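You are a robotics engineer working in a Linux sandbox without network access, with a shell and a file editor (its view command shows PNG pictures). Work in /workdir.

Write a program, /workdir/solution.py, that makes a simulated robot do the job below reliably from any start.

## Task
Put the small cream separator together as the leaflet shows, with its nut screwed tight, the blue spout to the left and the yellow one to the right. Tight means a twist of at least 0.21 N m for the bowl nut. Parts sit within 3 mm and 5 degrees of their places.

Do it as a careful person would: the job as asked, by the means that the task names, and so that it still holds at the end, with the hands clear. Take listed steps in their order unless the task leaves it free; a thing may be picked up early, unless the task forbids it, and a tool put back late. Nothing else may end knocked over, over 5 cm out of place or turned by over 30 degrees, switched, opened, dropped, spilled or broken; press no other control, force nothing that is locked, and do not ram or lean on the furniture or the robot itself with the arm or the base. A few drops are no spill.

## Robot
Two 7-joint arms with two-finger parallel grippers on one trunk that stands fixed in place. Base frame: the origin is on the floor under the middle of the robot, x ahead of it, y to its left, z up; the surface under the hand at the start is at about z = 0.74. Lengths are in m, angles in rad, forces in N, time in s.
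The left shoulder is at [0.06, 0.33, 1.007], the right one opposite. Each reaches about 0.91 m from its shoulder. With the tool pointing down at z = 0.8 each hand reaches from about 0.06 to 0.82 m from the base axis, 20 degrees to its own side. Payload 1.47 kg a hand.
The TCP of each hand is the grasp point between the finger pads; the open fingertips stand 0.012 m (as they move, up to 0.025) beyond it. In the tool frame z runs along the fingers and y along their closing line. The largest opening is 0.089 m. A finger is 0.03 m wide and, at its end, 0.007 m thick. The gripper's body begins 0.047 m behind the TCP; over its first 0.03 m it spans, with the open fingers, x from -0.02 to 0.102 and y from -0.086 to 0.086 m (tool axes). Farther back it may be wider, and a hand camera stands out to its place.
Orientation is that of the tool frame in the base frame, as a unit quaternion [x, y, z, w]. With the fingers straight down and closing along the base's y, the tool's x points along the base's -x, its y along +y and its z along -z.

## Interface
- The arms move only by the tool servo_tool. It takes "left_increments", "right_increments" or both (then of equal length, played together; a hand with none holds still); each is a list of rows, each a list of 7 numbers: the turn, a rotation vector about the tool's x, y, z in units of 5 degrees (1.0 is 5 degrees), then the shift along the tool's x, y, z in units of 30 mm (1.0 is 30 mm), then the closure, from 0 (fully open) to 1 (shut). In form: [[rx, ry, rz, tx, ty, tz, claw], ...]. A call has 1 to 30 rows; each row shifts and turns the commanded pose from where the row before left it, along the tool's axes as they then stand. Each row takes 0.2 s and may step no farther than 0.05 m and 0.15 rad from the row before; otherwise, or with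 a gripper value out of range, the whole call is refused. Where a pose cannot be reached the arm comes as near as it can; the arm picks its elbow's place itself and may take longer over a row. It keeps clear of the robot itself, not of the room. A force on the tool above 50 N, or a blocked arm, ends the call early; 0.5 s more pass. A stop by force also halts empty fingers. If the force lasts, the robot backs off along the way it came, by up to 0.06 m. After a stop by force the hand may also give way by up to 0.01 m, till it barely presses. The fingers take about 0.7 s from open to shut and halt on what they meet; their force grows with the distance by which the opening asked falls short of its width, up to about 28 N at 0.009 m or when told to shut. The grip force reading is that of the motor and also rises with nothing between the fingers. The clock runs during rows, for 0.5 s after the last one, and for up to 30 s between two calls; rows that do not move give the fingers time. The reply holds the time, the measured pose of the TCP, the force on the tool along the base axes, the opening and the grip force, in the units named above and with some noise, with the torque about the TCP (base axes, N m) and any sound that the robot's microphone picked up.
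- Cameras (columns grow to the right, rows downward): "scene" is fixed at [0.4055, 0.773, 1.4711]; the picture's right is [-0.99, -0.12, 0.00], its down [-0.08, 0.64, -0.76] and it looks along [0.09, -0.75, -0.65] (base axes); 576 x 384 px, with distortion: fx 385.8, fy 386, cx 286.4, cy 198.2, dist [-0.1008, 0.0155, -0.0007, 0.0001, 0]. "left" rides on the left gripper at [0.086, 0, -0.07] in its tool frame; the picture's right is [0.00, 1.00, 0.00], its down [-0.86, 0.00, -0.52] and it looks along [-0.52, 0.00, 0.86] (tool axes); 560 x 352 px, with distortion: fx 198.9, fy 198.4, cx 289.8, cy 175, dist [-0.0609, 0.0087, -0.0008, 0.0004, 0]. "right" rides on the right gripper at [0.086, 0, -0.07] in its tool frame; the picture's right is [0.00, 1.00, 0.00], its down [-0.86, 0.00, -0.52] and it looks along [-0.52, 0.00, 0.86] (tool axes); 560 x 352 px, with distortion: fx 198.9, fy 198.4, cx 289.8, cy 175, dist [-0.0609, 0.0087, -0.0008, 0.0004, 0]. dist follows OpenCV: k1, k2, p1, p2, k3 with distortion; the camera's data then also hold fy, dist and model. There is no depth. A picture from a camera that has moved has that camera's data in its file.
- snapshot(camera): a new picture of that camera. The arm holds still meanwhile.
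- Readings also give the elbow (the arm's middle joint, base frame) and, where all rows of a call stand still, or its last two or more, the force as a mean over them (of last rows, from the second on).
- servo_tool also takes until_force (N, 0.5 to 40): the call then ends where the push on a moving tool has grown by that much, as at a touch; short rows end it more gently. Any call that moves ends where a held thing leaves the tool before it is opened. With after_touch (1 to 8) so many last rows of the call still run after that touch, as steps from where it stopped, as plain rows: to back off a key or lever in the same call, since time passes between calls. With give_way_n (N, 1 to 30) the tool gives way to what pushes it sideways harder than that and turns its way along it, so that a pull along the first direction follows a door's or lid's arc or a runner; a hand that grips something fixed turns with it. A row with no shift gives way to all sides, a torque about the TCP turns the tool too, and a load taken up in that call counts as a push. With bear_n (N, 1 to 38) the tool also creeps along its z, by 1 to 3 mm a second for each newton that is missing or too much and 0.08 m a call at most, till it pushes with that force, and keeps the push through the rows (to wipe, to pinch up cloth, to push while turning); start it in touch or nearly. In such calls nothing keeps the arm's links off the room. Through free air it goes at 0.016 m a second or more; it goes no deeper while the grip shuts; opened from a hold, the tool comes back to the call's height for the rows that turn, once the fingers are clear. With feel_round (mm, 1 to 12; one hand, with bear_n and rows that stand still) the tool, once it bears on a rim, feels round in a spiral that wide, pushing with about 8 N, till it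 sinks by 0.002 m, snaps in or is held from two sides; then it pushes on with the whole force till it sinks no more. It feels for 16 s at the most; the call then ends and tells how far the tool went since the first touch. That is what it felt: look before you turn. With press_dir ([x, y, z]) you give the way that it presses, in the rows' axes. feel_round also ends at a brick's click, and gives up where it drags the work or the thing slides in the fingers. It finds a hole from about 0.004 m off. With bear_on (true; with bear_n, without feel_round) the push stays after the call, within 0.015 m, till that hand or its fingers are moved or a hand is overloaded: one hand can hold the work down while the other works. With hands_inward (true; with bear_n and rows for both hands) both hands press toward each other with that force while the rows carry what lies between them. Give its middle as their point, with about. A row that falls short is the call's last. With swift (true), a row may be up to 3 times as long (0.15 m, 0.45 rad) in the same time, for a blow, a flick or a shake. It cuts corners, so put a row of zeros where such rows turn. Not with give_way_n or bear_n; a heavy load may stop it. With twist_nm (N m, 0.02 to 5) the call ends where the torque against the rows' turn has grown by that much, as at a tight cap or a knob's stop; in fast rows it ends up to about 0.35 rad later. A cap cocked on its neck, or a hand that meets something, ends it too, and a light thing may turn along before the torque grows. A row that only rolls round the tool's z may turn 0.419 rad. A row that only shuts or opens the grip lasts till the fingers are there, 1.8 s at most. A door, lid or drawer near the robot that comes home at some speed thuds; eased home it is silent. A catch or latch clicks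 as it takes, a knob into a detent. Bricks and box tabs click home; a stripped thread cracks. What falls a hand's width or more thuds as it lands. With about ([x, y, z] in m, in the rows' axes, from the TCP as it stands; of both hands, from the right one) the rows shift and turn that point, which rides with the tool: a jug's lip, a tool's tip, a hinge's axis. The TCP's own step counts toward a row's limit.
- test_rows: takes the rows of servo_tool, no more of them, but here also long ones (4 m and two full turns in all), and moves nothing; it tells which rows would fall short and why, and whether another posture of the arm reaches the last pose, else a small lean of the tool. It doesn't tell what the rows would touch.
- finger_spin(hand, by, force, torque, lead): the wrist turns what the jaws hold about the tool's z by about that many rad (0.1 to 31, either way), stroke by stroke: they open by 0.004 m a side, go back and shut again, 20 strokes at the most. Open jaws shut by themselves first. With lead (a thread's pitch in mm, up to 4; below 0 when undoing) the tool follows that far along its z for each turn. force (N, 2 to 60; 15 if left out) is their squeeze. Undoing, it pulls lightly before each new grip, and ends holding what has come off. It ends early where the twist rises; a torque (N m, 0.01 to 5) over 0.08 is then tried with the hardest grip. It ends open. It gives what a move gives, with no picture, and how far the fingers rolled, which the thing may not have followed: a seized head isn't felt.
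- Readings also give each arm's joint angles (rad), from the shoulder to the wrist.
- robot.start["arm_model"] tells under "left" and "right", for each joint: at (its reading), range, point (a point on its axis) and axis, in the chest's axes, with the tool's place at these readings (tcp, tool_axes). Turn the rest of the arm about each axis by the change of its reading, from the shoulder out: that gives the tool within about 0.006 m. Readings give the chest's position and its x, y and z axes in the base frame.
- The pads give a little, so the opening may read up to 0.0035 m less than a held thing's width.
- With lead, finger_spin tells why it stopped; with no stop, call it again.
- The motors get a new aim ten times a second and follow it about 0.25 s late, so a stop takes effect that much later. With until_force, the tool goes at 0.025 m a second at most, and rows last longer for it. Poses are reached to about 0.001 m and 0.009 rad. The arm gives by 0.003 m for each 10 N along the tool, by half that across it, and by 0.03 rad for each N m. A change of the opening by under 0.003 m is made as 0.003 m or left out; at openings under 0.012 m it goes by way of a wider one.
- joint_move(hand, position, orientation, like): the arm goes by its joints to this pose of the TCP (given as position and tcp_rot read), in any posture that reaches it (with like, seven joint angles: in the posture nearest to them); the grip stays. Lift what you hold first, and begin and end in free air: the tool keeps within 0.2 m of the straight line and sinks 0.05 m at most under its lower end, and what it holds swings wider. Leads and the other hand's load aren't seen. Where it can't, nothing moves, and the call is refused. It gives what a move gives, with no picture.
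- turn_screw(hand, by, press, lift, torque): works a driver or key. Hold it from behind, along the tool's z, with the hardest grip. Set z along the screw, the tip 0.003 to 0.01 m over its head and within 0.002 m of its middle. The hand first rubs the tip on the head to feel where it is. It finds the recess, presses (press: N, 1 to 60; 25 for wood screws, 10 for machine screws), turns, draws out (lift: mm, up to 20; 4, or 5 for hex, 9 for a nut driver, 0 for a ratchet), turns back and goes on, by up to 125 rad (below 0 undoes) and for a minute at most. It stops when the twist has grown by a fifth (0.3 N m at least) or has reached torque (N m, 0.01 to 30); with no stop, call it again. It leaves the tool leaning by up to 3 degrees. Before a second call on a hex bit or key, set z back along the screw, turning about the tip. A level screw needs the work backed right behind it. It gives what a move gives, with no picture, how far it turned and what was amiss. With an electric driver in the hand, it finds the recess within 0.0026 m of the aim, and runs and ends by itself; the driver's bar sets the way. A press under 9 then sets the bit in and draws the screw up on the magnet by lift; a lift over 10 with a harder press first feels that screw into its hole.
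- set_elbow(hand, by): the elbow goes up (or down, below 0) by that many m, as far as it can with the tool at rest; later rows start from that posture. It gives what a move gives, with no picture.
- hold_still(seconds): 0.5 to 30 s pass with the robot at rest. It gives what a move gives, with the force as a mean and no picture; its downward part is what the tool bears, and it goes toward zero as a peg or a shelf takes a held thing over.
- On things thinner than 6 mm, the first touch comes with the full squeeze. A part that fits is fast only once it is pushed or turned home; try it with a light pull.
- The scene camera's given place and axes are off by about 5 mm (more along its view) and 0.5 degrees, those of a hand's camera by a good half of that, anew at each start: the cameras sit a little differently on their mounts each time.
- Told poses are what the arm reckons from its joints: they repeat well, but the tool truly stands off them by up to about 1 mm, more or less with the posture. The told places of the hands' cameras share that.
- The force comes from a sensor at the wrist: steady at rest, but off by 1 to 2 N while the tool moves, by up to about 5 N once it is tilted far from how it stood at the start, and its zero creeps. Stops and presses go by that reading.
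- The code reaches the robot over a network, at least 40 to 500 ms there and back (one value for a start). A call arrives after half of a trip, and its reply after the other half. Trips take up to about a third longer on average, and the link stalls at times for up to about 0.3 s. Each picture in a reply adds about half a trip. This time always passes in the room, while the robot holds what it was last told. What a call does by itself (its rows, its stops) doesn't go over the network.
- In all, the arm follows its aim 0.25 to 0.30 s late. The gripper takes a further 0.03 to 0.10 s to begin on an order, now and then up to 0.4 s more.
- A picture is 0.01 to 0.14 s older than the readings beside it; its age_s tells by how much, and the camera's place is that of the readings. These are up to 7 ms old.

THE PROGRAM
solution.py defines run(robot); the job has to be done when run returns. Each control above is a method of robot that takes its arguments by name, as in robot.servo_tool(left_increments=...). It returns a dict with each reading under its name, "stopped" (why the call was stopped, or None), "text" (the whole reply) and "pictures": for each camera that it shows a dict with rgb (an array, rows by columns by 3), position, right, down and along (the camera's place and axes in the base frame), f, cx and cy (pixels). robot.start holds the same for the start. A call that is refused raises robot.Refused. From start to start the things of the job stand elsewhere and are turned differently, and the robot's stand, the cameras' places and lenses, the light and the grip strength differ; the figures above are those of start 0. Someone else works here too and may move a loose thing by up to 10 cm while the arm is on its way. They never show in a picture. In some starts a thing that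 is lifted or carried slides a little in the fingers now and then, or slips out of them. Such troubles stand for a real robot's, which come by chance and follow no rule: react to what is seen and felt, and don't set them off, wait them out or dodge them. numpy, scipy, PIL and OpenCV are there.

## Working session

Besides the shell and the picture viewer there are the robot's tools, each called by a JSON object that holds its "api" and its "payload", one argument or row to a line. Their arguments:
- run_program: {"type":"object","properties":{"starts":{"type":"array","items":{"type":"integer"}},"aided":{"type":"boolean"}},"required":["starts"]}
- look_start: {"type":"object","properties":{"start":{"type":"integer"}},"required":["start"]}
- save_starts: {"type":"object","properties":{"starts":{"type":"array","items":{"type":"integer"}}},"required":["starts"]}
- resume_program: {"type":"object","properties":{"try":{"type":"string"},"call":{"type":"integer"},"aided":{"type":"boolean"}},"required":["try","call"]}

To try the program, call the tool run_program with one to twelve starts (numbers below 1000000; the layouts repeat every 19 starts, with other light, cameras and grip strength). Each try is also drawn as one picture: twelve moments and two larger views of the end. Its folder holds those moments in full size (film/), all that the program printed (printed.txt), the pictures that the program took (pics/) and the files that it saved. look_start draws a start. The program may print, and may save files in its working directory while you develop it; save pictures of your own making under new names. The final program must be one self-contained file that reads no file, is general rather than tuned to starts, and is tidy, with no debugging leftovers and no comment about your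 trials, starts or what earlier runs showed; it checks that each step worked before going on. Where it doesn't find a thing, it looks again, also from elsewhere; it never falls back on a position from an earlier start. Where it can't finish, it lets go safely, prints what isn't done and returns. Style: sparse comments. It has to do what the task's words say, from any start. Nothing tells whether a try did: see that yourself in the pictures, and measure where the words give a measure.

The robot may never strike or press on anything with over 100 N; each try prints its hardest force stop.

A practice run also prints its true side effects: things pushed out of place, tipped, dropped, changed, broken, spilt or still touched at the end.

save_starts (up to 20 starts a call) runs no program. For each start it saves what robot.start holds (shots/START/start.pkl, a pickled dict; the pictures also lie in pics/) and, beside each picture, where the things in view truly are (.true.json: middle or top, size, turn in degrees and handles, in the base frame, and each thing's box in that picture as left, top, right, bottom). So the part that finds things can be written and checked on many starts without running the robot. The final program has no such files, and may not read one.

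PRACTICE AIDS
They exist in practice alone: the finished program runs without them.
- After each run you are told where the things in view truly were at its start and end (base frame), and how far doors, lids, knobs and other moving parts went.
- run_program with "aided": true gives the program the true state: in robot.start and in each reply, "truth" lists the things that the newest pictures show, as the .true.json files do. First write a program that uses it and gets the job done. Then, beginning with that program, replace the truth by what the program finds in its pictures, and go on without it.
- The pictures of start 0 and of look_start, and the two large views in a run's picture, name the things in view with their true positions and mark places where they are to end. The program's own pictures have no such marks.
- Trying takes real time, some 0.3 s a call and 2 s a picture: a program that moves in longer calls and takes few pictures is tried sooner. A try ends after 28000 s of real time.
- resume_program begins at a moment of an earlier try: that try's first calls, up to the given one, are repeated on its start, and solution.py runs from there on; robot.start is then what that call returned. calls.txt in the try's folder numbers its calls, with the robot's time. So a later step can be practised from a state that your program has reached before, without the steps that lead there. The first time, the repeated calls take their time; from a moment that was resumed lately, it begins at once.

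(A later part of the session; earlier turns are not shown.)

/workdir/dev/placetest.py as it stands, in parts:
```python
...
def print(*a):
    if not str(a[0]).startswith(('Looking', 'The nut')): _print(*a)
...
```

View /workdir/v/met040.png

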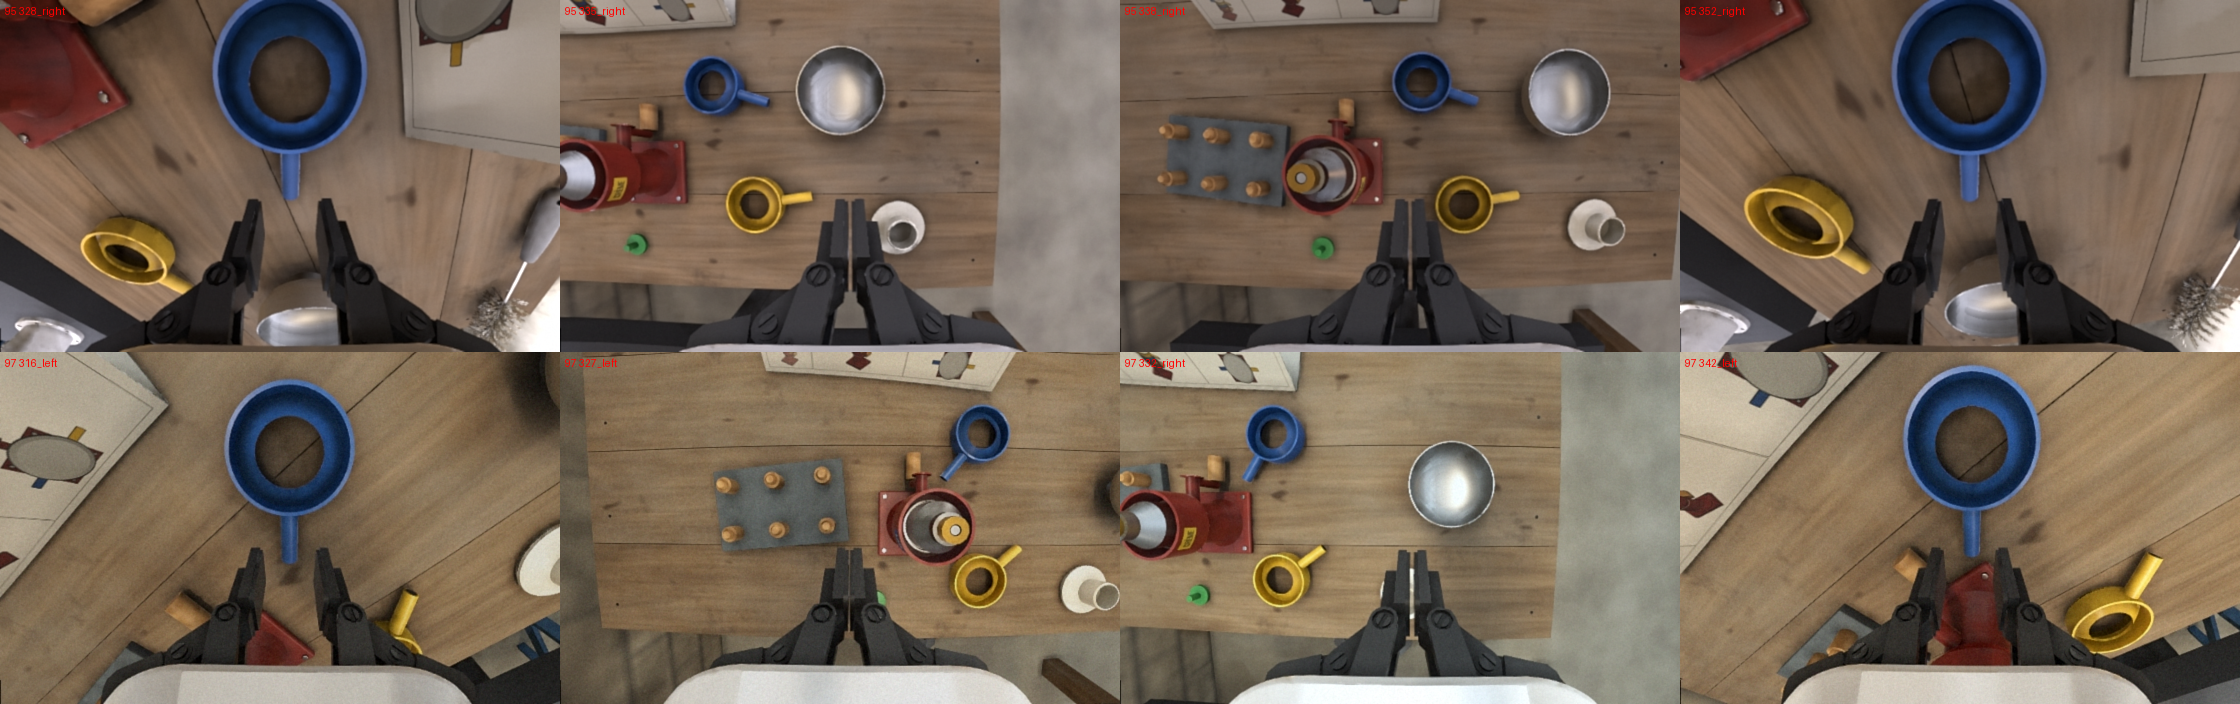

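{"api": "run_program", "payload": {
  "starts": [98,99,100,101,102,103,104,105,106,107,108,109]
}}

```text
start 98: the program ran to its end; ended at 938 s after 458 calls; force stops 0; side effects: none; picture: runs/041_start98/film.png
truly, at the start (base frame, m): disc carrier middle [0.487, 0.06, 0.763], turned -105.0 degrees; cone disc middle [0.673, 0.369, 0.776], turned -87.0 degrees; cone disc middle [0.677, 0.284, 0.776], turned -87.0 degrees; cone disc middle [0.681, 0.199, 0.776], turned -87.0 degrees; cone disc middle [0.758, 0.373, 0.776], turned -87.0 degrees; cone disc middle [0.762, 0.288, 0.776], turned -87.0 degrees; necked disc middle [0.766, 0.203, 0.783], turned -87.0 degrees; bowl hood middle [0.506, 0.365, 0.771], turned 109.0 degrees; milk spout middle [0.77, -0.053, 0.754], turned 24.0 degrees; cream spout middle [0.563, -0.15, 0.754], turned -149.0 degrees; float chamber middle [0.564, -0.357, 0.763], turned -43.0 degrees; milk float middle [0.58, 0.114, 0.753], turned -14.0 degrees; milk tank middle [0.745, -0.341, 0.772], turned -146.0 degrees; bowl nut middle [0.567, 0.251, 0.746], turned 97.0 degrees
truly, at the end (base frame, m): milk spout middle [0.63, 0.027, 0.87], turned 90.0 degrees; cream spout middle [0.63, -0.025, 0.892], turned -90.0 degrees; float chamber middle [0.631, 0.0, 0.923], turned -13.0 degrees; milk float middle [0.632, 0.0, 0.931], turned 14.0 degrees; milk tank middle [0.631, 0.0, 0.968], turned -147.0 degrees
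truly, parts that move: small separator crank turns from 0 (shut) to 360 (open) degrees: 0 at the start, -0.4 to 0 on the way, -0.4 at the end
The nut is tight: it held 0.32 N m.
Looking again because the blue spout slipped out of the fingers.

start 99: the program ran to its end; ended at 864 s after 416 calls; force stops 0; side effects: none; picture: runs/041_start99/film.png
truly, at the start (base frame, m): disc carrier middle [0.706, 0.096, 0.763], turned -13.0 degrees; cone disc middle [0.548, 0.351, 0.776], turned -75.0 degrees; cone disc middle [0.57, 0.269, 0.776], turned -75.0 degrees; cone disc middle [0.591, 0.187, 0.776], turned -75.0 degrees; cone disc middle [0.63, 0.373, 0.776], turned -75.0 degrees; cone disc middle [0.652, 0.291, 0.776], turned -75.0 degrees; necked disc middle [0.673, 0.208, 0.783], turned -75.0 degrees; bowl hood middle [0.438, 0.256, 0.771], turned -159.0 degrees; milk spout middle [0.657, -0.163, 0.754], turned 32.0 degrees; cream spout middle [0.494, -0.153, 0.754], turned 88.0 degrees; float chamber middle [0.375, -0.273, 0.763], turned -93.0 degrees; milk float middle [0.384, 0.02, 0.753], turned 166.0 degrees; milk tank middle [0.53, -0.34, 0.772], turned -9.0 degrees; bowl nut middle [0.353, 0.086, 0.746], turned 3.0 degrees
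truly, at the end (base frame, m): bowl hood middle [0.53, -0.001, 0.863], turned -168.0 degrees; milk spout middle [0.53, 0.026, 0.87], turned 91.0 degrees; cream spout middle [0.531, -0.026, 0.892], turned -90.0 degrees; float chamber middle [0.53, 0.0, 0.923], turned -83.0 degrees; milk float middle [0.532, 0.002, 0.931], turned 167.0 degrees; milk tank middle [0.531, 0.001, 0.968], turned 11.0 degrees; bowl nut middle [0.53, 0.0, 0.9], turned -9.0 degrees
truly, parts that move: small separator crank turns from 0 (shut) to 360 (open) degrees: 0 at the start, 0 to 0 on the way, 0 at the end
The nut is tight: it held 0.30 N m.
Looking again because the blue spout has been moved.

start 100: the program ran to its end; ended at 1018 s after 470 calls; force stops 0; side effects: none; picture: runs/041_start100/film.png
truly, at the start (base frame, m): disc carrier middle [0.441, 0.278, 0.763], turned 132.0 degrees; cone disc middle [0.538, 0.346, 0.776], turned -88.0 degrees; cone disc middle [0.54, 0.261, 0.776], turned -88.0 degrees; cone disc middle [0.543, 0.176, 0.776], turned -88.0 degrees; cone disc middle [0.623, 0.349, 0.776], turned -88.0 degrees; cone disc middle [0.625, 0.264, 0.776], turned -88.0 degrees; necked disc middle [0.628, 0.179, 0.783], turned -88.0 degrees; bowl hood middle [0.732, 0.264, 0.771], turned -50.0 degrees; milk spout middle [0.651, -0.146, 0.754], turned -109.0 degrees; cream spout middle [0.457, -0.04, 0.754], turned 116.0 degrees; float chamber middle [0.438, -0.275, 0.763], turned 113.0 degrees; milk float middle [0.709, 0.122, 0.753], turned 30.0 degrees; milk tank middle [0.651, -0.33, 0.772], turned -77.0 degrees; bowl nut middle [0.603, 0.447, 0.746], turned 79.0 degrees
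truly, at the end (base frame, m): milk spout middle [0.581, 0.076, 0.87], turned 87.0 degrees; cream spout middle [0.58, 0.024, 0.892], turned -90.0 degrees; float chamber middle [0.58, 0.051, 0.923], turned 123.0 degrees; milk float middle [0.579, 0.05, 0.931], turned 17.0 degrees; milk tank middle [0.581, 0.051, 0.968], turned -88.0 degrees
truly, parts that move: small separator crank turns from 0 (shut) to 360 (open) degrees: 0 at the start, 0 to 0 on the way, 0 at the end
Looking again because the hood slipped out of the fingers.
The nut is tight: it held 0.31 N m.

start 101: the program ran to its end; ended at 968 s after 418 calls; force stops 0; side effects: none; picture: runs/041_start101/film.png
truly, at the start (base frame, m): disc carrier middle [0.529, 0.32, 0.763], turned -171.0 degrees; cone disc middle [0.642, 0.478, 0.776], turned -98.0 degrees; cone disc middle [0.629, 0.394, 0.776], turned -98.0 degrees; cone disc middle [0.617, 0.309, 0.776], turned -98.0 degrees; cone disc middle [0.726, 0.465, 0.776], turned -98.0 degrees; cone disc middle [0.713, 0.381, 0.776], turned -98.0 degrees; necked disc middle [0.701, 0.297, 0.783], turned -98.0 degrees; bowl hood middle [0.459, 0.454, 0.771], turned -155.0 degrees; milk spout middle [0.719, -0.113, 0.754], turned -58.0 degrees; cream spout middle [0.532, -0.042, 0.754], turned -155.0 degrees; float chamber middle [0.481, -0.198, 0.763], turned 92.0 degrees; milk float middle [0.725, 0.031, 0.753], turned 11.0 degrees; milk tank middle [0.71, -0.3, 0.772], turned -167.0 degrees; bowl nut middle [0.49, 0.211, 0.746], turned -37.0 degrees
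truly, at the end (base frame, m): milk spout middle [0.629, 0.126, 0.87], turned 90.0 degrees; cream spout middle [0.63, 0.074, 0.892], turned -90.0 degrees; float chamber middle [0.63, 0.1, 0.923], turned 102.0 degrees; milk float middle [0.63, 0.1, 0.931], turned 3.0 degrees; milk tank middle [0.631, 0.1, 0.968], turned -156.0 degrees
truly, parts that move: small separator crank turns from 0 (shut) to 360 (open) degrees: 0 at the start, 0 to 0 on the way, 0 at the end
The nut is tight: it held 0.32 N m.

start 102: the program ran to its end; ended at 828 s after 407 calls; force stops 0; side effects: none; picture: runs/041_start102/film.png
truly, at the start (base frame, m): disc carrier middle [0.333, 0.206, 0.763], turned -173.0 degrees; cone disc middle [0.47, 0.312, 0.776], turned -87.0 degrees; cone disc middle [0.474, 0.227, 0.776], turned -87.0 degrees; cone disc middle [0.477, 0.142, 0.776], turned -87.0 degrees; cone disc middle [0.555, 0.316, 0.776], turned -87.0 degrees; cone disc middle [0.558, 0.231, 0.776], turned -87.0 degrees; necked disc middle [0.562, 0.146, 0.783], turned -87.0 degrees; bowl hood middle [0.302, 0.033, 0.771], turned 51.0 degrees; milk spout middle [0.567, -0.096, 0.754], turned -120.0 degrees; cream spout middle [0.327, -0.159, 0.754], turned 80.0 degrees; float chamber middle [0.396, -0.362, 0.763], turned 14.0 degrees; milk float middle [0.331, 0.352, 0.753], turned -142.0 degrees; milk tank middle [0.652, -0.301, 0.772], turned 171.0 degrees; bowl nut middle [0.392, 0.122, 0.746], turned -32.0 degrees; small separator crank middle [0.515, 0.0, 0.771], turned to 0.0 degrees (shut 0.0, open 360.0); drying board middle [0.516, 0.229, 0.764], turned -87.0 degrees
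truly, at the end (base frame, m): milk spout middle [0.43, 0.026, 0.87], turned 90.0 degrees; cream spout middle [0.429, -0.026, 0.892], turned -90.0 degrees; float chamber middle [0.43, 0.001, 0.923], turned 45.0 degrees; milk float middle [0.429, 0.0, 0.931], turned -161.0 degrees; milk tank middle [0.43, 0.001, 0.968], turned 170.0 degrees
truly, parts that move: small separator crank turns from 0 (shut) to 360 (open) degrees: 0 at the start, 0 to 0 on the way, 0 at the end
The nut is tight: it held 0.31 N m.

start 103: the program ran to its end; ended at 945 s after 428 calls; force stops 0; side effects: none; picture: runs/041_start103/film.png
truly, at the start (base frame, m): disc carrier middle [0.671, 0.123, 0.763], turned 152.0 degrees; cone disc middle [0.61, 0.391, 0.776], turned -90.0 degrees; cone disc middle [0.61, 0.306, 0.776], turned -90.0 degrees; cone disc middle [0.609, 0.221, 0.776], turned -90.0 degrees; cone disc middle [0.695, 0.391, 0.776], turned -90.0 degrees; cone disc middle [0.695, 0.306, 0.776], turned -90.0 degrees; necked disc middle [0.694, 0.221, 0.783], turned -90.0 degrees; bowl hood middle [0.386, 0.364, 0.771], turned -138.0 degrees; milk spout middle [0.648, -0.091, 0.754], turned 172.0 degrees; cream spout middle [0.412, -0.121, 0.754], turned -109.0 degrees; float chamber middle [0.447, -0.384, 0.763], turned 41.0 degrees; milk float middle [0.413, 0.062, 0.753], turned 62.0 degrees; milk tank middle [0.709, -0.328, 0.772], turned -163.0 degrees; bowl nut middle [0.392, 0.177, 0.746], turned -149.0 degrees; small separator crank middle [0.615, 0.05, 0.771], turned to 0.0 degrees (shut 0.0, open 360.0); drying board middle [0.652, 0.306, 0.764], turned -90.0 degrees
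truly, at the end (base frame, m): bowl hood middle [0.529, 0.049, 0.863], turned -157.0 degrees; milk spout middle [0.53, 0.075, 0.87], turned 90.0 degrees; cream spout middle [0.529, 0.024, 0.892], turned -90.0 degrees; float chamber middle [0.53, 0.05, 0.923], turned 71.0 degrees; milk float middle [0.53, 0.051, 0.931], turned 41.0 degrees; milk tank middle [0.531, 0.05, 0.968], turned -127.0 degrees; bowl nut middle [0.53, 0.05, 0.9], turned -163.0 degrees
truly, parts that move: small separator crank turns from 0 (shut) to 360 (open) degrees: 0 at the start, 0 to 0 on the way, 0 at the end
Looking again because the carrier has been moved.
The nut is tight: it held 0.33 N m.

start 104: the program ran to its end; ended at 900 s after 400 calls; force stops 0; side effects: none; picture: runs/041_start104/film.png
truly, at the start (base frame, m): disc carrier middle [0.404, 0.183, 0.763], turned -18.0 degrees; cone disc middle [0.583, 0.339, 0.776], turned -114.0 degrees; cone disc middle [0.548, 0.261, 0.776], turned -114.0 degrees; cone disc middle [0.513, 0.184, 0.776], turned -114.0 degrees; cone disc middle [0.66, 0.304, 0.776], turned -114.0 degrees; cone disc middle [0.625, 0.226, 0.776], turned -114.0 degrees; necked disc middle [0.59, 0.149, 0.783], turned -114.0 degrees; bowl hood middle [0.405, 0.291, 0.771], turned -119.0 degrees; milk spout middle [0.707, -0.138, 0.754], turned 129.0 degrees; cream spout middle [0.495, -0.209, 0.754], turned 36.0 degrees; float chamber middle [0.483, -0.43, 0.763], turned -39.0 degrees; milk float middle [0.465, 0.057, 0.753], turned -26.0 degrees; milk tank middle [0.72, -0.377, 0.772], turned -155.0 degrees; bowl nut middle [0.445, 0.449, 0.746], turned 97.0 degrees
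truly, at the end (base frame, m): bowl hood middle [0.581, 0.0, 0.863], turned -119.0 degrees; cream spout middle [0.581, -0.025, 0.892], turned -90.0 degrees; milk float middle [0.58, 0.002, 0.931], turned -28.0 degrees; bowl nut middle [0.58, 0.0, 0.9], turned 51.0 degrees
truly, parts that move: small separator crank turns from 0 (shut) to 360 (open) degrees: 0 at the start, 0 to 0 on the way, 0 at the end
The nut is tight: it held 0.32 N m.

start 105: the program ran to its end; ended at 961 s after 421 calls; force stops 0; side effects: none; picture: runs/041_start105/film.png
truly, at the start (base frame, m): disc carrier middle [0.396, 0.065, 0.763], turned 30.0 degrees; cone disc middle [0.607, 0.38, 0.776], turned -114.0 degrees; cone disc middle [0.572, 0.303, 0.776], turned -114.0 degrees; cone disc middle [0.537, 0.225, 0.776], turned -114.0 degrees; cone disc middle [0.685, 0.345, 0.776], turned -114.0 degrees; cone disc middle [0.65, 0.268, 0.776], turned -114.0 degrees; necked disc middle [0.615, 0.19, 0.783], turned -114.0 degrees; bowl hood middle [0.376, 0.456, 0.771], turned -91.0 degrees; milk spout middle [0.646, -0.059, 0.754], turned -66.0 degrees; cream spout middle [0.467, -0.082, 0.754], turned 180.0 degrees; float chamber middle [0.456, -0.255, 0.763], turned 64.0 degrees; milk float middle [0.346, -0.027, 0.753], turned -64.0 degrees; milk tank middle [0.715, -0.263, 0.772], turned 83.0 degrees; bowl nut middle [0.367, 0.317, 0.746], turned 4.0 degrees; drying board middle [0.611, 0.285, 0.764], turned -114.0 degrees
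truly, at the end (base frame, m): milk spout middle [0.531, 0.076, 0.87], turned 90.0 degrees; cream spout middle [0.531, 0.024, 0.892], turned -89.0 degrees; float chamber middle [0.531, 0.05, 0.923], turned 75.0 degrees; milk float middle [0.53, 0.051, 0.931], turned -59.0 degrees; milk tank middle [0.531, 0.05, 0.968], turned 123.0 degrees
truly, parts that move: small separator crank turns from 0 (shut) to 360 (open) degrees: 0 at the start, 0 to 0 on the way, 0 at the end
Looking again because the carrier has been moved.
The nut is tight: it held 0.31 N m.

start 106: the program ran to its end; ended at 980 s after 499 calls; force stops 0; side effects: none; picture: runs/041_start106/film.png
truly, at the start (base frame, m): disc carrier middle [0.548, -0.096, 0.763], turned 121.0 degrees; cone disc middle [0.675, 0.427, 0.776], turned -108.0 degrees; cone disc middle [0.649, 0.346, 0.776], turned -108.0 degrees; cone disc middle [0.622, 0.266, 0.776], turned -108.0 degrees; cone disc middle [0.756, 0.401, 0.776], turned -108.0 degrees; cone disc middle [0.729, 0.32, 0.776], turned -108.0 degrees; necked disc middle [0.703, 0.239, 0.783], turned -108.0 degrees; bowl hood middle [0.51, 0.141, 0.771], turned 152.0 degrees; milk spout middle [0.713, -0.106, 0.754], turned -8.0 degrees; cream spout middle [0.49, 0.013, 0.754], turned 3.0 degrees; float chamber middle [0.62, -0.269, 0.763], turned 87.0 degrees; milk float middle [0.496, 0.234, 0.753], turned 92.0 degrees; milk tank middle [0.795, -0.338, 0.772], turned 63.0 degrees; bowl nut middle [0.508, 0.382, 0.746], turned 98.0 degrees
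truly, at the end (base frame, m): milk spout middle [0.631, 0.076, 0.87], turned 89.0 degrees; cream spout middle [0.631, 0.023, 0.892], turned -90.0 degrees; float chamber middle [0.63, 0.049, 0.923], turned 110.0 degrees; milk float middle [0.63, 0.048, 0.931], turned 91.0 degrees; milk tank middle [0.63, 0.049, 0.968], turned 96.0 degrees
truly, parts that move: small separator crank turns from 0 (shut) to 360 (open) degrees: 0 at the start, 0 to 0 on the way, 0 at the end
Looking again because the hood has been moved.
The nut is tight: it held 0.36 N m.
Looking again because the blue spout slipped out of the fingers.

start 107: the program ran to its end; ended at 946 s after 426 calls; force stops 0; side effects: none; picture: runs/041_start107/film.png
truly, at the start (base frame, m): disc carrier middle [0.47, 0.22, 0.763], turned 2.0 degrees; cone disc middle [0.562, 0.427, 0.776], turned -74.0 degrees; cone disc middle [0.586, 0.345, 0.776], turned -74.0 degrees; cone disc middle [0.61, 0.264, 0.776], turned -74.0 degrees; cone disc middle [0.644, 0.451, 0.776], turned -74.0 degrees; cone disc middle [0.668, 0.369, 0.776], turned -74.0 degrees; necked disc middle [0.691, 0.287, 0.783], turned -74.0 degrees; bowl hood middle [0.429, 0.416, 0.771], turned -70.0 degrees; milk spout middle [0.683, -0.034, 0.754], turned 80.0 degrees; cream spout middle [0.526, -0.097, 0.754], turned -87.0 degrees; float chamber middle [0.434, -0.286, 0.763], turned -3.0 degrees; milk float middle [0.392, 0.054, 0.753], turned 165.0 degrees; milk tank middle [0.565, -0.281, 0.772], turned 90.0 degrees; bowl nut middle [0.435, 0.572, 0.746], turned -19.0 degrees
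truly, at the end (base frame, m): milk spout middle [0.53, 0.127, 0.87], turned 90.0 degrees; cream spout middle [0.531, 0.075, 0.892], turned -90.0 degrees; float chamber middle [0.531, 0.101, 0.923], turned 33.0 degrees; milk float middle [0.529, 0.102, 0.931], turned 166.0 degrees; milk tank middle [0.532, 0.102, 0.968], turned 61.0 degrees
truly, parts that move: small separator crank turns from 0 (shut) to 360 (open) degrees: 0 at the start, 0 to 0 on the way, 0 at the end
The nut is tight: it held 0.33 N m.
Looking again because the chamber slipped out of the fingers.

start 108: the program ran to its end; ended at 919 s after 403 calls; force stops 0; side effects: none; picture: runs/041_start108/film.png
truly, at the start (base frame, m): disc carrier middle [0.701, 0.212, 0.763], turned 84.0 degrees; cone disc middle [0.652, 0.507, 0.776], turned -103.0 degrees; cone disc middle [0.633, 0.424, 0.776], turned -103.0 degrees; cone disc middle [0.614, 0.342, 0.776], turned -103.0 degrees; cone disc middle [0.735, 0.488, 0.776], turned -103.0 degrees; cone disc middle [0.716, 0.405, 0.776], turned -103.0 degrees; necked disc middle [0.696, 0.322, 0.783], turned -103.0 degrees; bowl hood middle [0.435, 0.463, 0.771], turned 84.0 degrees; milk spout middle [0.726, 0.084, 0.754], turned 88.0 degrees; cream spout middle [0.561, -0.007, 0.754], turned -172.0 degrees; float chamber middle [0.536, -0.23, 0.763], turned -7.0 degrees; milk float middle [0.435, 0.097, 0.753], turned -98.0 degrees; milk tank middle [0.728, -0.196, 0.772], turned -67.0 degrees; bowl nut middle [0.51, 0.248, 0.746], turned -70.0 degrees
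truly, at the end (base frame, m): milk spout middle [0.581, 0.175, 0.87], turned 90.0 degrees; cream spout middle [0.581, 0.124, 0.892], turned -90.0 degrees; float chamber middle [0.581, 0.15, 0.923], turned 23.0 degrees; milk float middle [0.579, 0.151, 0.931], turned -95.0 degrees; milk tank middle [0.582, 0.149, 0.968], turned -67.0 degrees
truly, parts that move: small separator crank turns from 0 (shut) to 360 (open) degrees: 0 at the start, 0 to 0 on the way, 0 at the end
The nut is tight: it held 0.36 N m.

start 109: the program ran to its end; ended at 1042 s after 460 calls; force stops 0; side effects: none; picture: runs/041_start109/film.png
truly, at the start (base frame, m): disc carrier middle [0.366, 0.419, 0.763], turned -81.0 degrees; cone disc middle [0.467, 0.397, 0.776], turned -66.0 degrees; cone disc middle [0.502, 0.32, 0.776], turned -66.0 degrees; cone disc middle [0.537, 0.242, 0.776], turned -66.0 degrees; cone disc middle [0.544, 0.432, 0.776], turned -66.0 degrees; cone disc middle [0.579, 0.355, 0.776], turned -66.0 degrees; necked disc middle [0.614, 0.277, 0.783], turned -66.0 degrees; bowl hood middle [0.6, 0.556, 0.771], turned -119.0 degrees; milk spout middle [0.495, -0.054, 0.754], turned 79.0 degrees; cream spout middle [0.328, -0.094, 0.754], turned -70.0 degrees; float chamber middle [0.386, -0.302, 0.763], turned -79.0 degrees; milk float middle [0.376, 0.165, 0.753], turned -169.0 degrees; milk tank middle [0.644, -0.246, 0.772], turned -63.0 degrees; bowl nut middle [0.292, 0.166, 0.746], turned 8.0 degrees; drying board middle [0.54, 0.337, 0.764], turned -66.0 degrees; small separator crank middle [0.565, 0.1, 0.771], turned to 0.0 degrees (shut 0.0, open 360.0)
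truly, at the end (base frame, m): bowl hood middle [0.481, 0.1, 0.863], turned -142.0 degrees; milk spout middle [0.48, 0.126, 0.87], turned 90.0 degrees; cream spout middle [0.48, 0.074, 0.892], turned -90.0 degrees; float chamber middle [0.48, 0.1, 0.923], turned -49.0 degrees; milk float middle [0.479, 0.1, 0.931], turned -167.0 degrees; milk tank middle [0.48, 0.101, 0.968], turned -42.0 degrees; bowl nut middle [0.48, 0.1, 0.9], turned -17.0 degrees
truly, parts that move: small separator crank turns from 0 (shut) to 360 (open) degrees: 0 at the start, 0 to 0 on the way, 0 at the end
Looking again because the hood slipped out of the fingers.
The nut is tight: it held 0.40 N m.
Looking again because the blue spout slipped out of the fingers.
```

View /workdir/runs/041_start104/film.png

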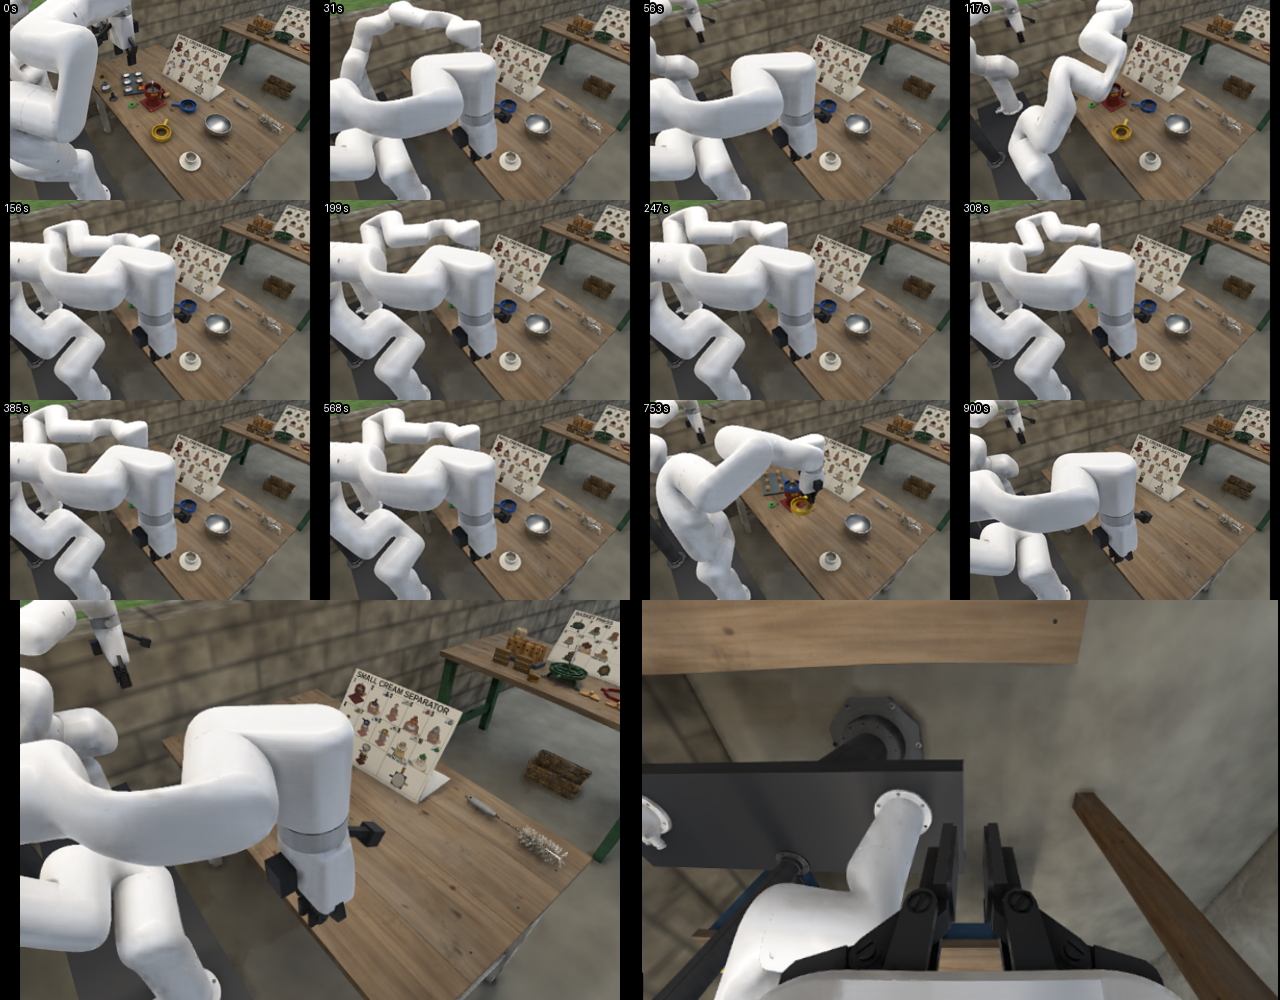

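```bash
cd /workdir; python - <<'EOF'
from PIL import Image, ImageDraw
import glob,os
ims=[]
for s in range(98,110):
    im=Image.open(f'runs/041_start{s}/film.png').convert('RGB').crop((20,600,620,1000)).resize((450,300))
    ImageDraw.Draw(im).text((5,5),str(s),fill=(255,0,0)); ims.append(im)
M=Image.new('RGB',(450*4,900))
for i,im in enumerate(ims): M.paste(im,(450*(i%4),300*(i//4)))
M.save('v/end041.png')
F=sorted(glob.glob('runs/041_start104/pics/*.png'))
L=[F[i] for i in (-18,-14,-10,-6,-2,-1)]
M=Image.new('RGB',(560*3,704))
for i,f in enumerate(L):
    im=Image.open(f).convert('RGB'); ImageDraw.Draw(im).text((5,5),os.path.basename(f),fill=(255,0,0)); M.paste(im,(560*(i%3),352*(i//3)))
M.save('v/p104.png')
print([os.path.basename(f) for f in sorted(glob.glob('runs/041_start98/pics/*.png'))[-40:]])
EOF
```

```text
['231_left.png', '242_left.png', '245_left.png', '250_left.png', '258_left.png', '266_left.png', '269_left.png', '273_left.png', '282_left.png', '291_left.png', '294_left.png', '300_right.png', '331_right.png', '334_right.png', '338_right.png', '348_right.png', '351_right.png', '356_left.png', '359_left.png', '366_right.png', '374_right.png', '382_right.png', '385_right.png', '389_right.png', '397_right.png', '407_right.png', '410_right.png', '414_right.png', '422_right.png', '431_right.png', '434_right.png', '442_left.png', '459_right.png', '467_right.png', '476_right.png', '479_right.png', '483_right.png', '491_right.png', '500_right.png', '503_right.png']
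```

View /workdir/v/p104.png

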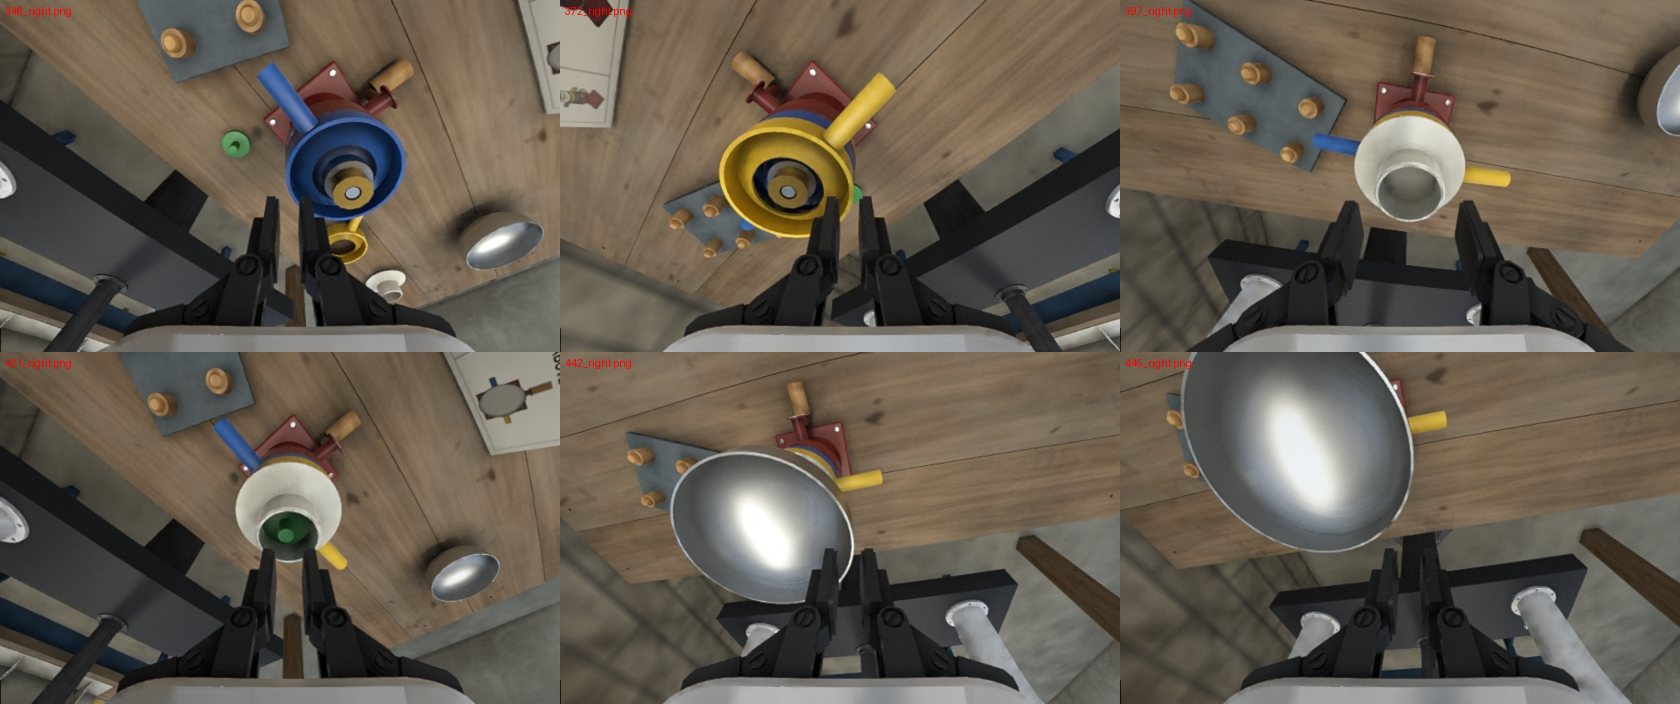

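View /workdir/v/end041.png

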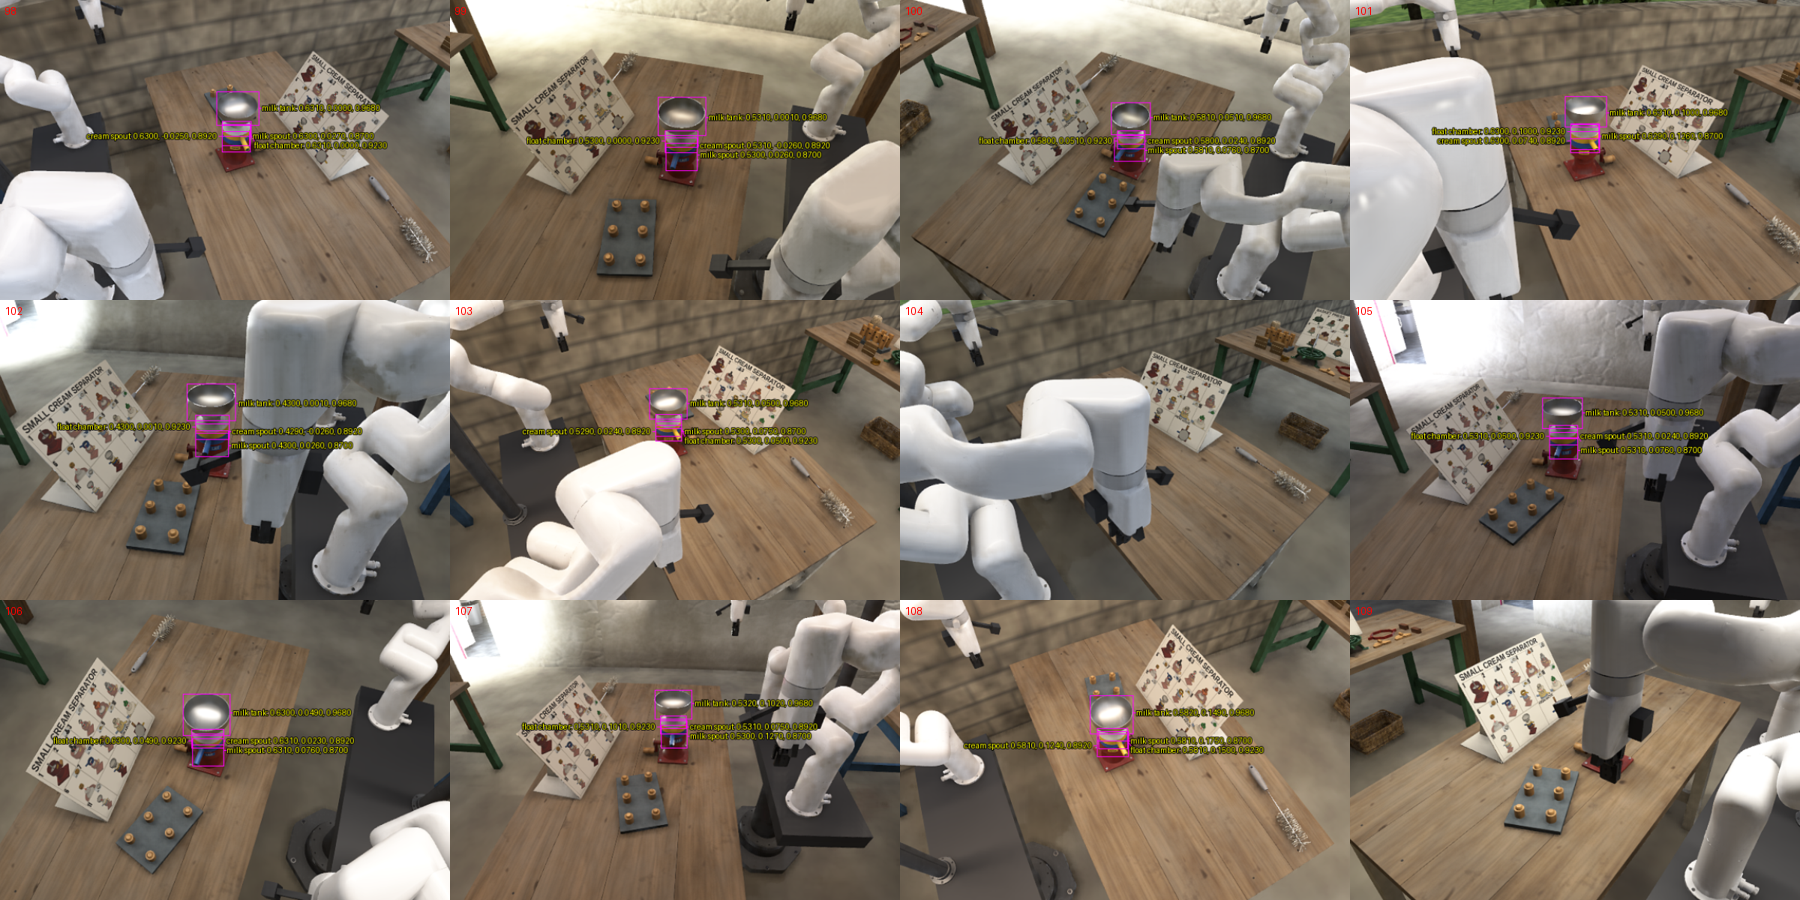

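```bash
cd /workdir; python - <<'EOF'
from PIL import Image, ImageDraw
L=['338_right','348_right','351_right','359_left','366_right','374_right']
M=Image.new('RGB',(560*3,704))
for i,n in enumerate(L):
    im=Image.open(f'runs/041_start98/pics/{n}.png').convert('RGB'); ImageDraw.Draw(im).text((5,5),n,fill=(255,0,0)); M.paste(im,(560*(i%3),352*(i//3)))
M.save('v/p98.png')
EOF
cmp solution.py dev/final_040.py && cmp solution.py runs/041_start109/solution.py && echo same; cat runs/04[01]_*/printed.txt | sed 's/[0-9.]* N m/X/' | sort | uniq -c; grep -l slipped runs/04[01]_*/printed.txt | wc -l; grep -h -o '0\.[0-9]* N m' runs/04[01]_*/printed.txt | sort | sed -n '1p;$p'; grep -l -E 'moved|met something' runs/04[01]_*/printed.txt | wc -l
```

```text
same
      1 Looking again because the blue spout has been moved.
      3 Looking again because the blue spout slipped out of the fingers.
      2 Looking again because the carrier has been moved.
      2 Looking again because the chamber has been moved.
      1 Looking again because the chamber slipped out of the fingers.
      2 Looking again because the fingers met something over the blue spout.
      1 Looking again because the float slipped out of the fingers.
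      1 Looking again because the hood has been moved.
      3 Looking again because the hood slipped out of the fingers.
     24 The nut is tight: it held X.
7
0.30 N m
0.40 N m
8
```

View /workdir/v/p98.png

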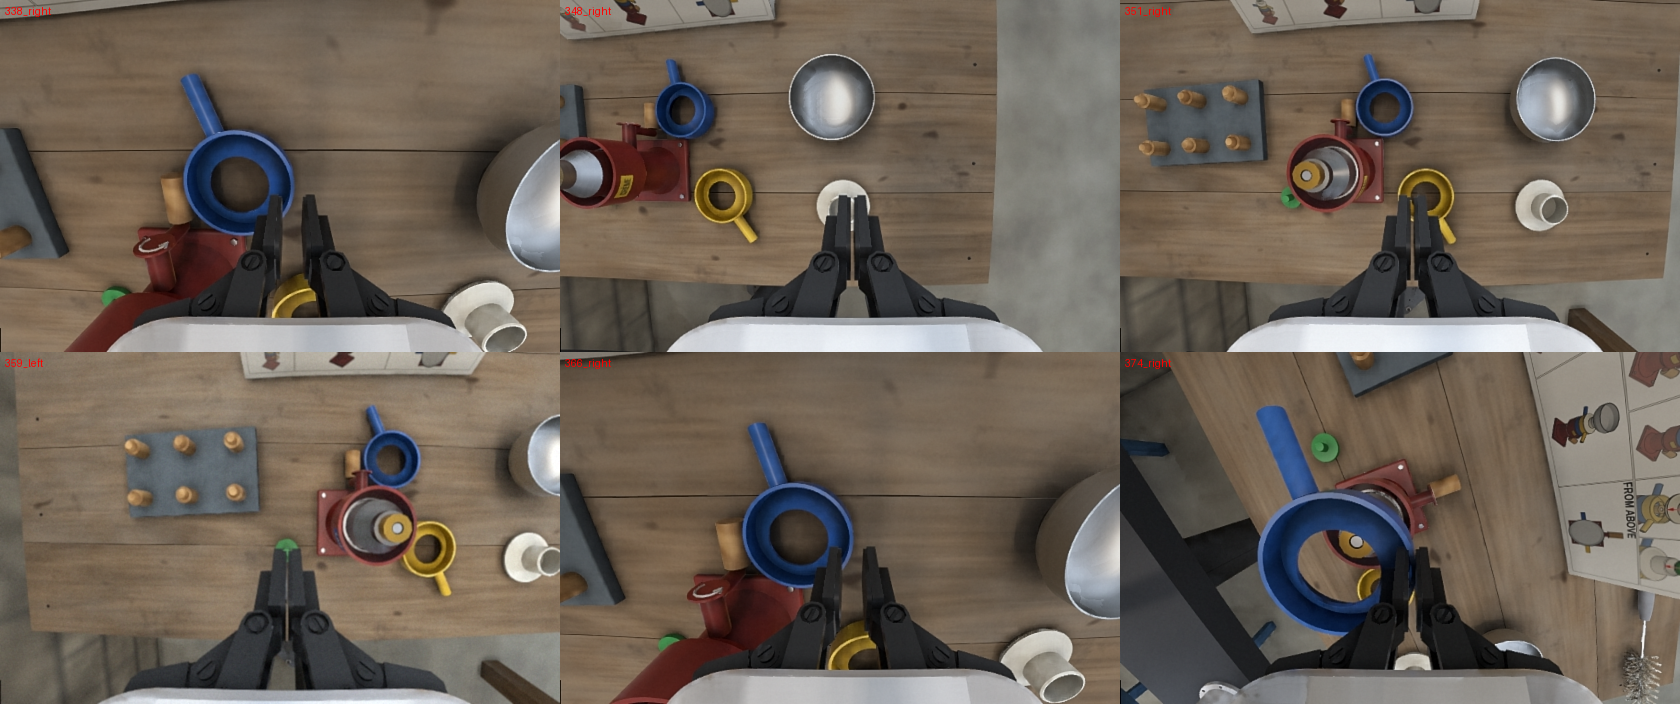

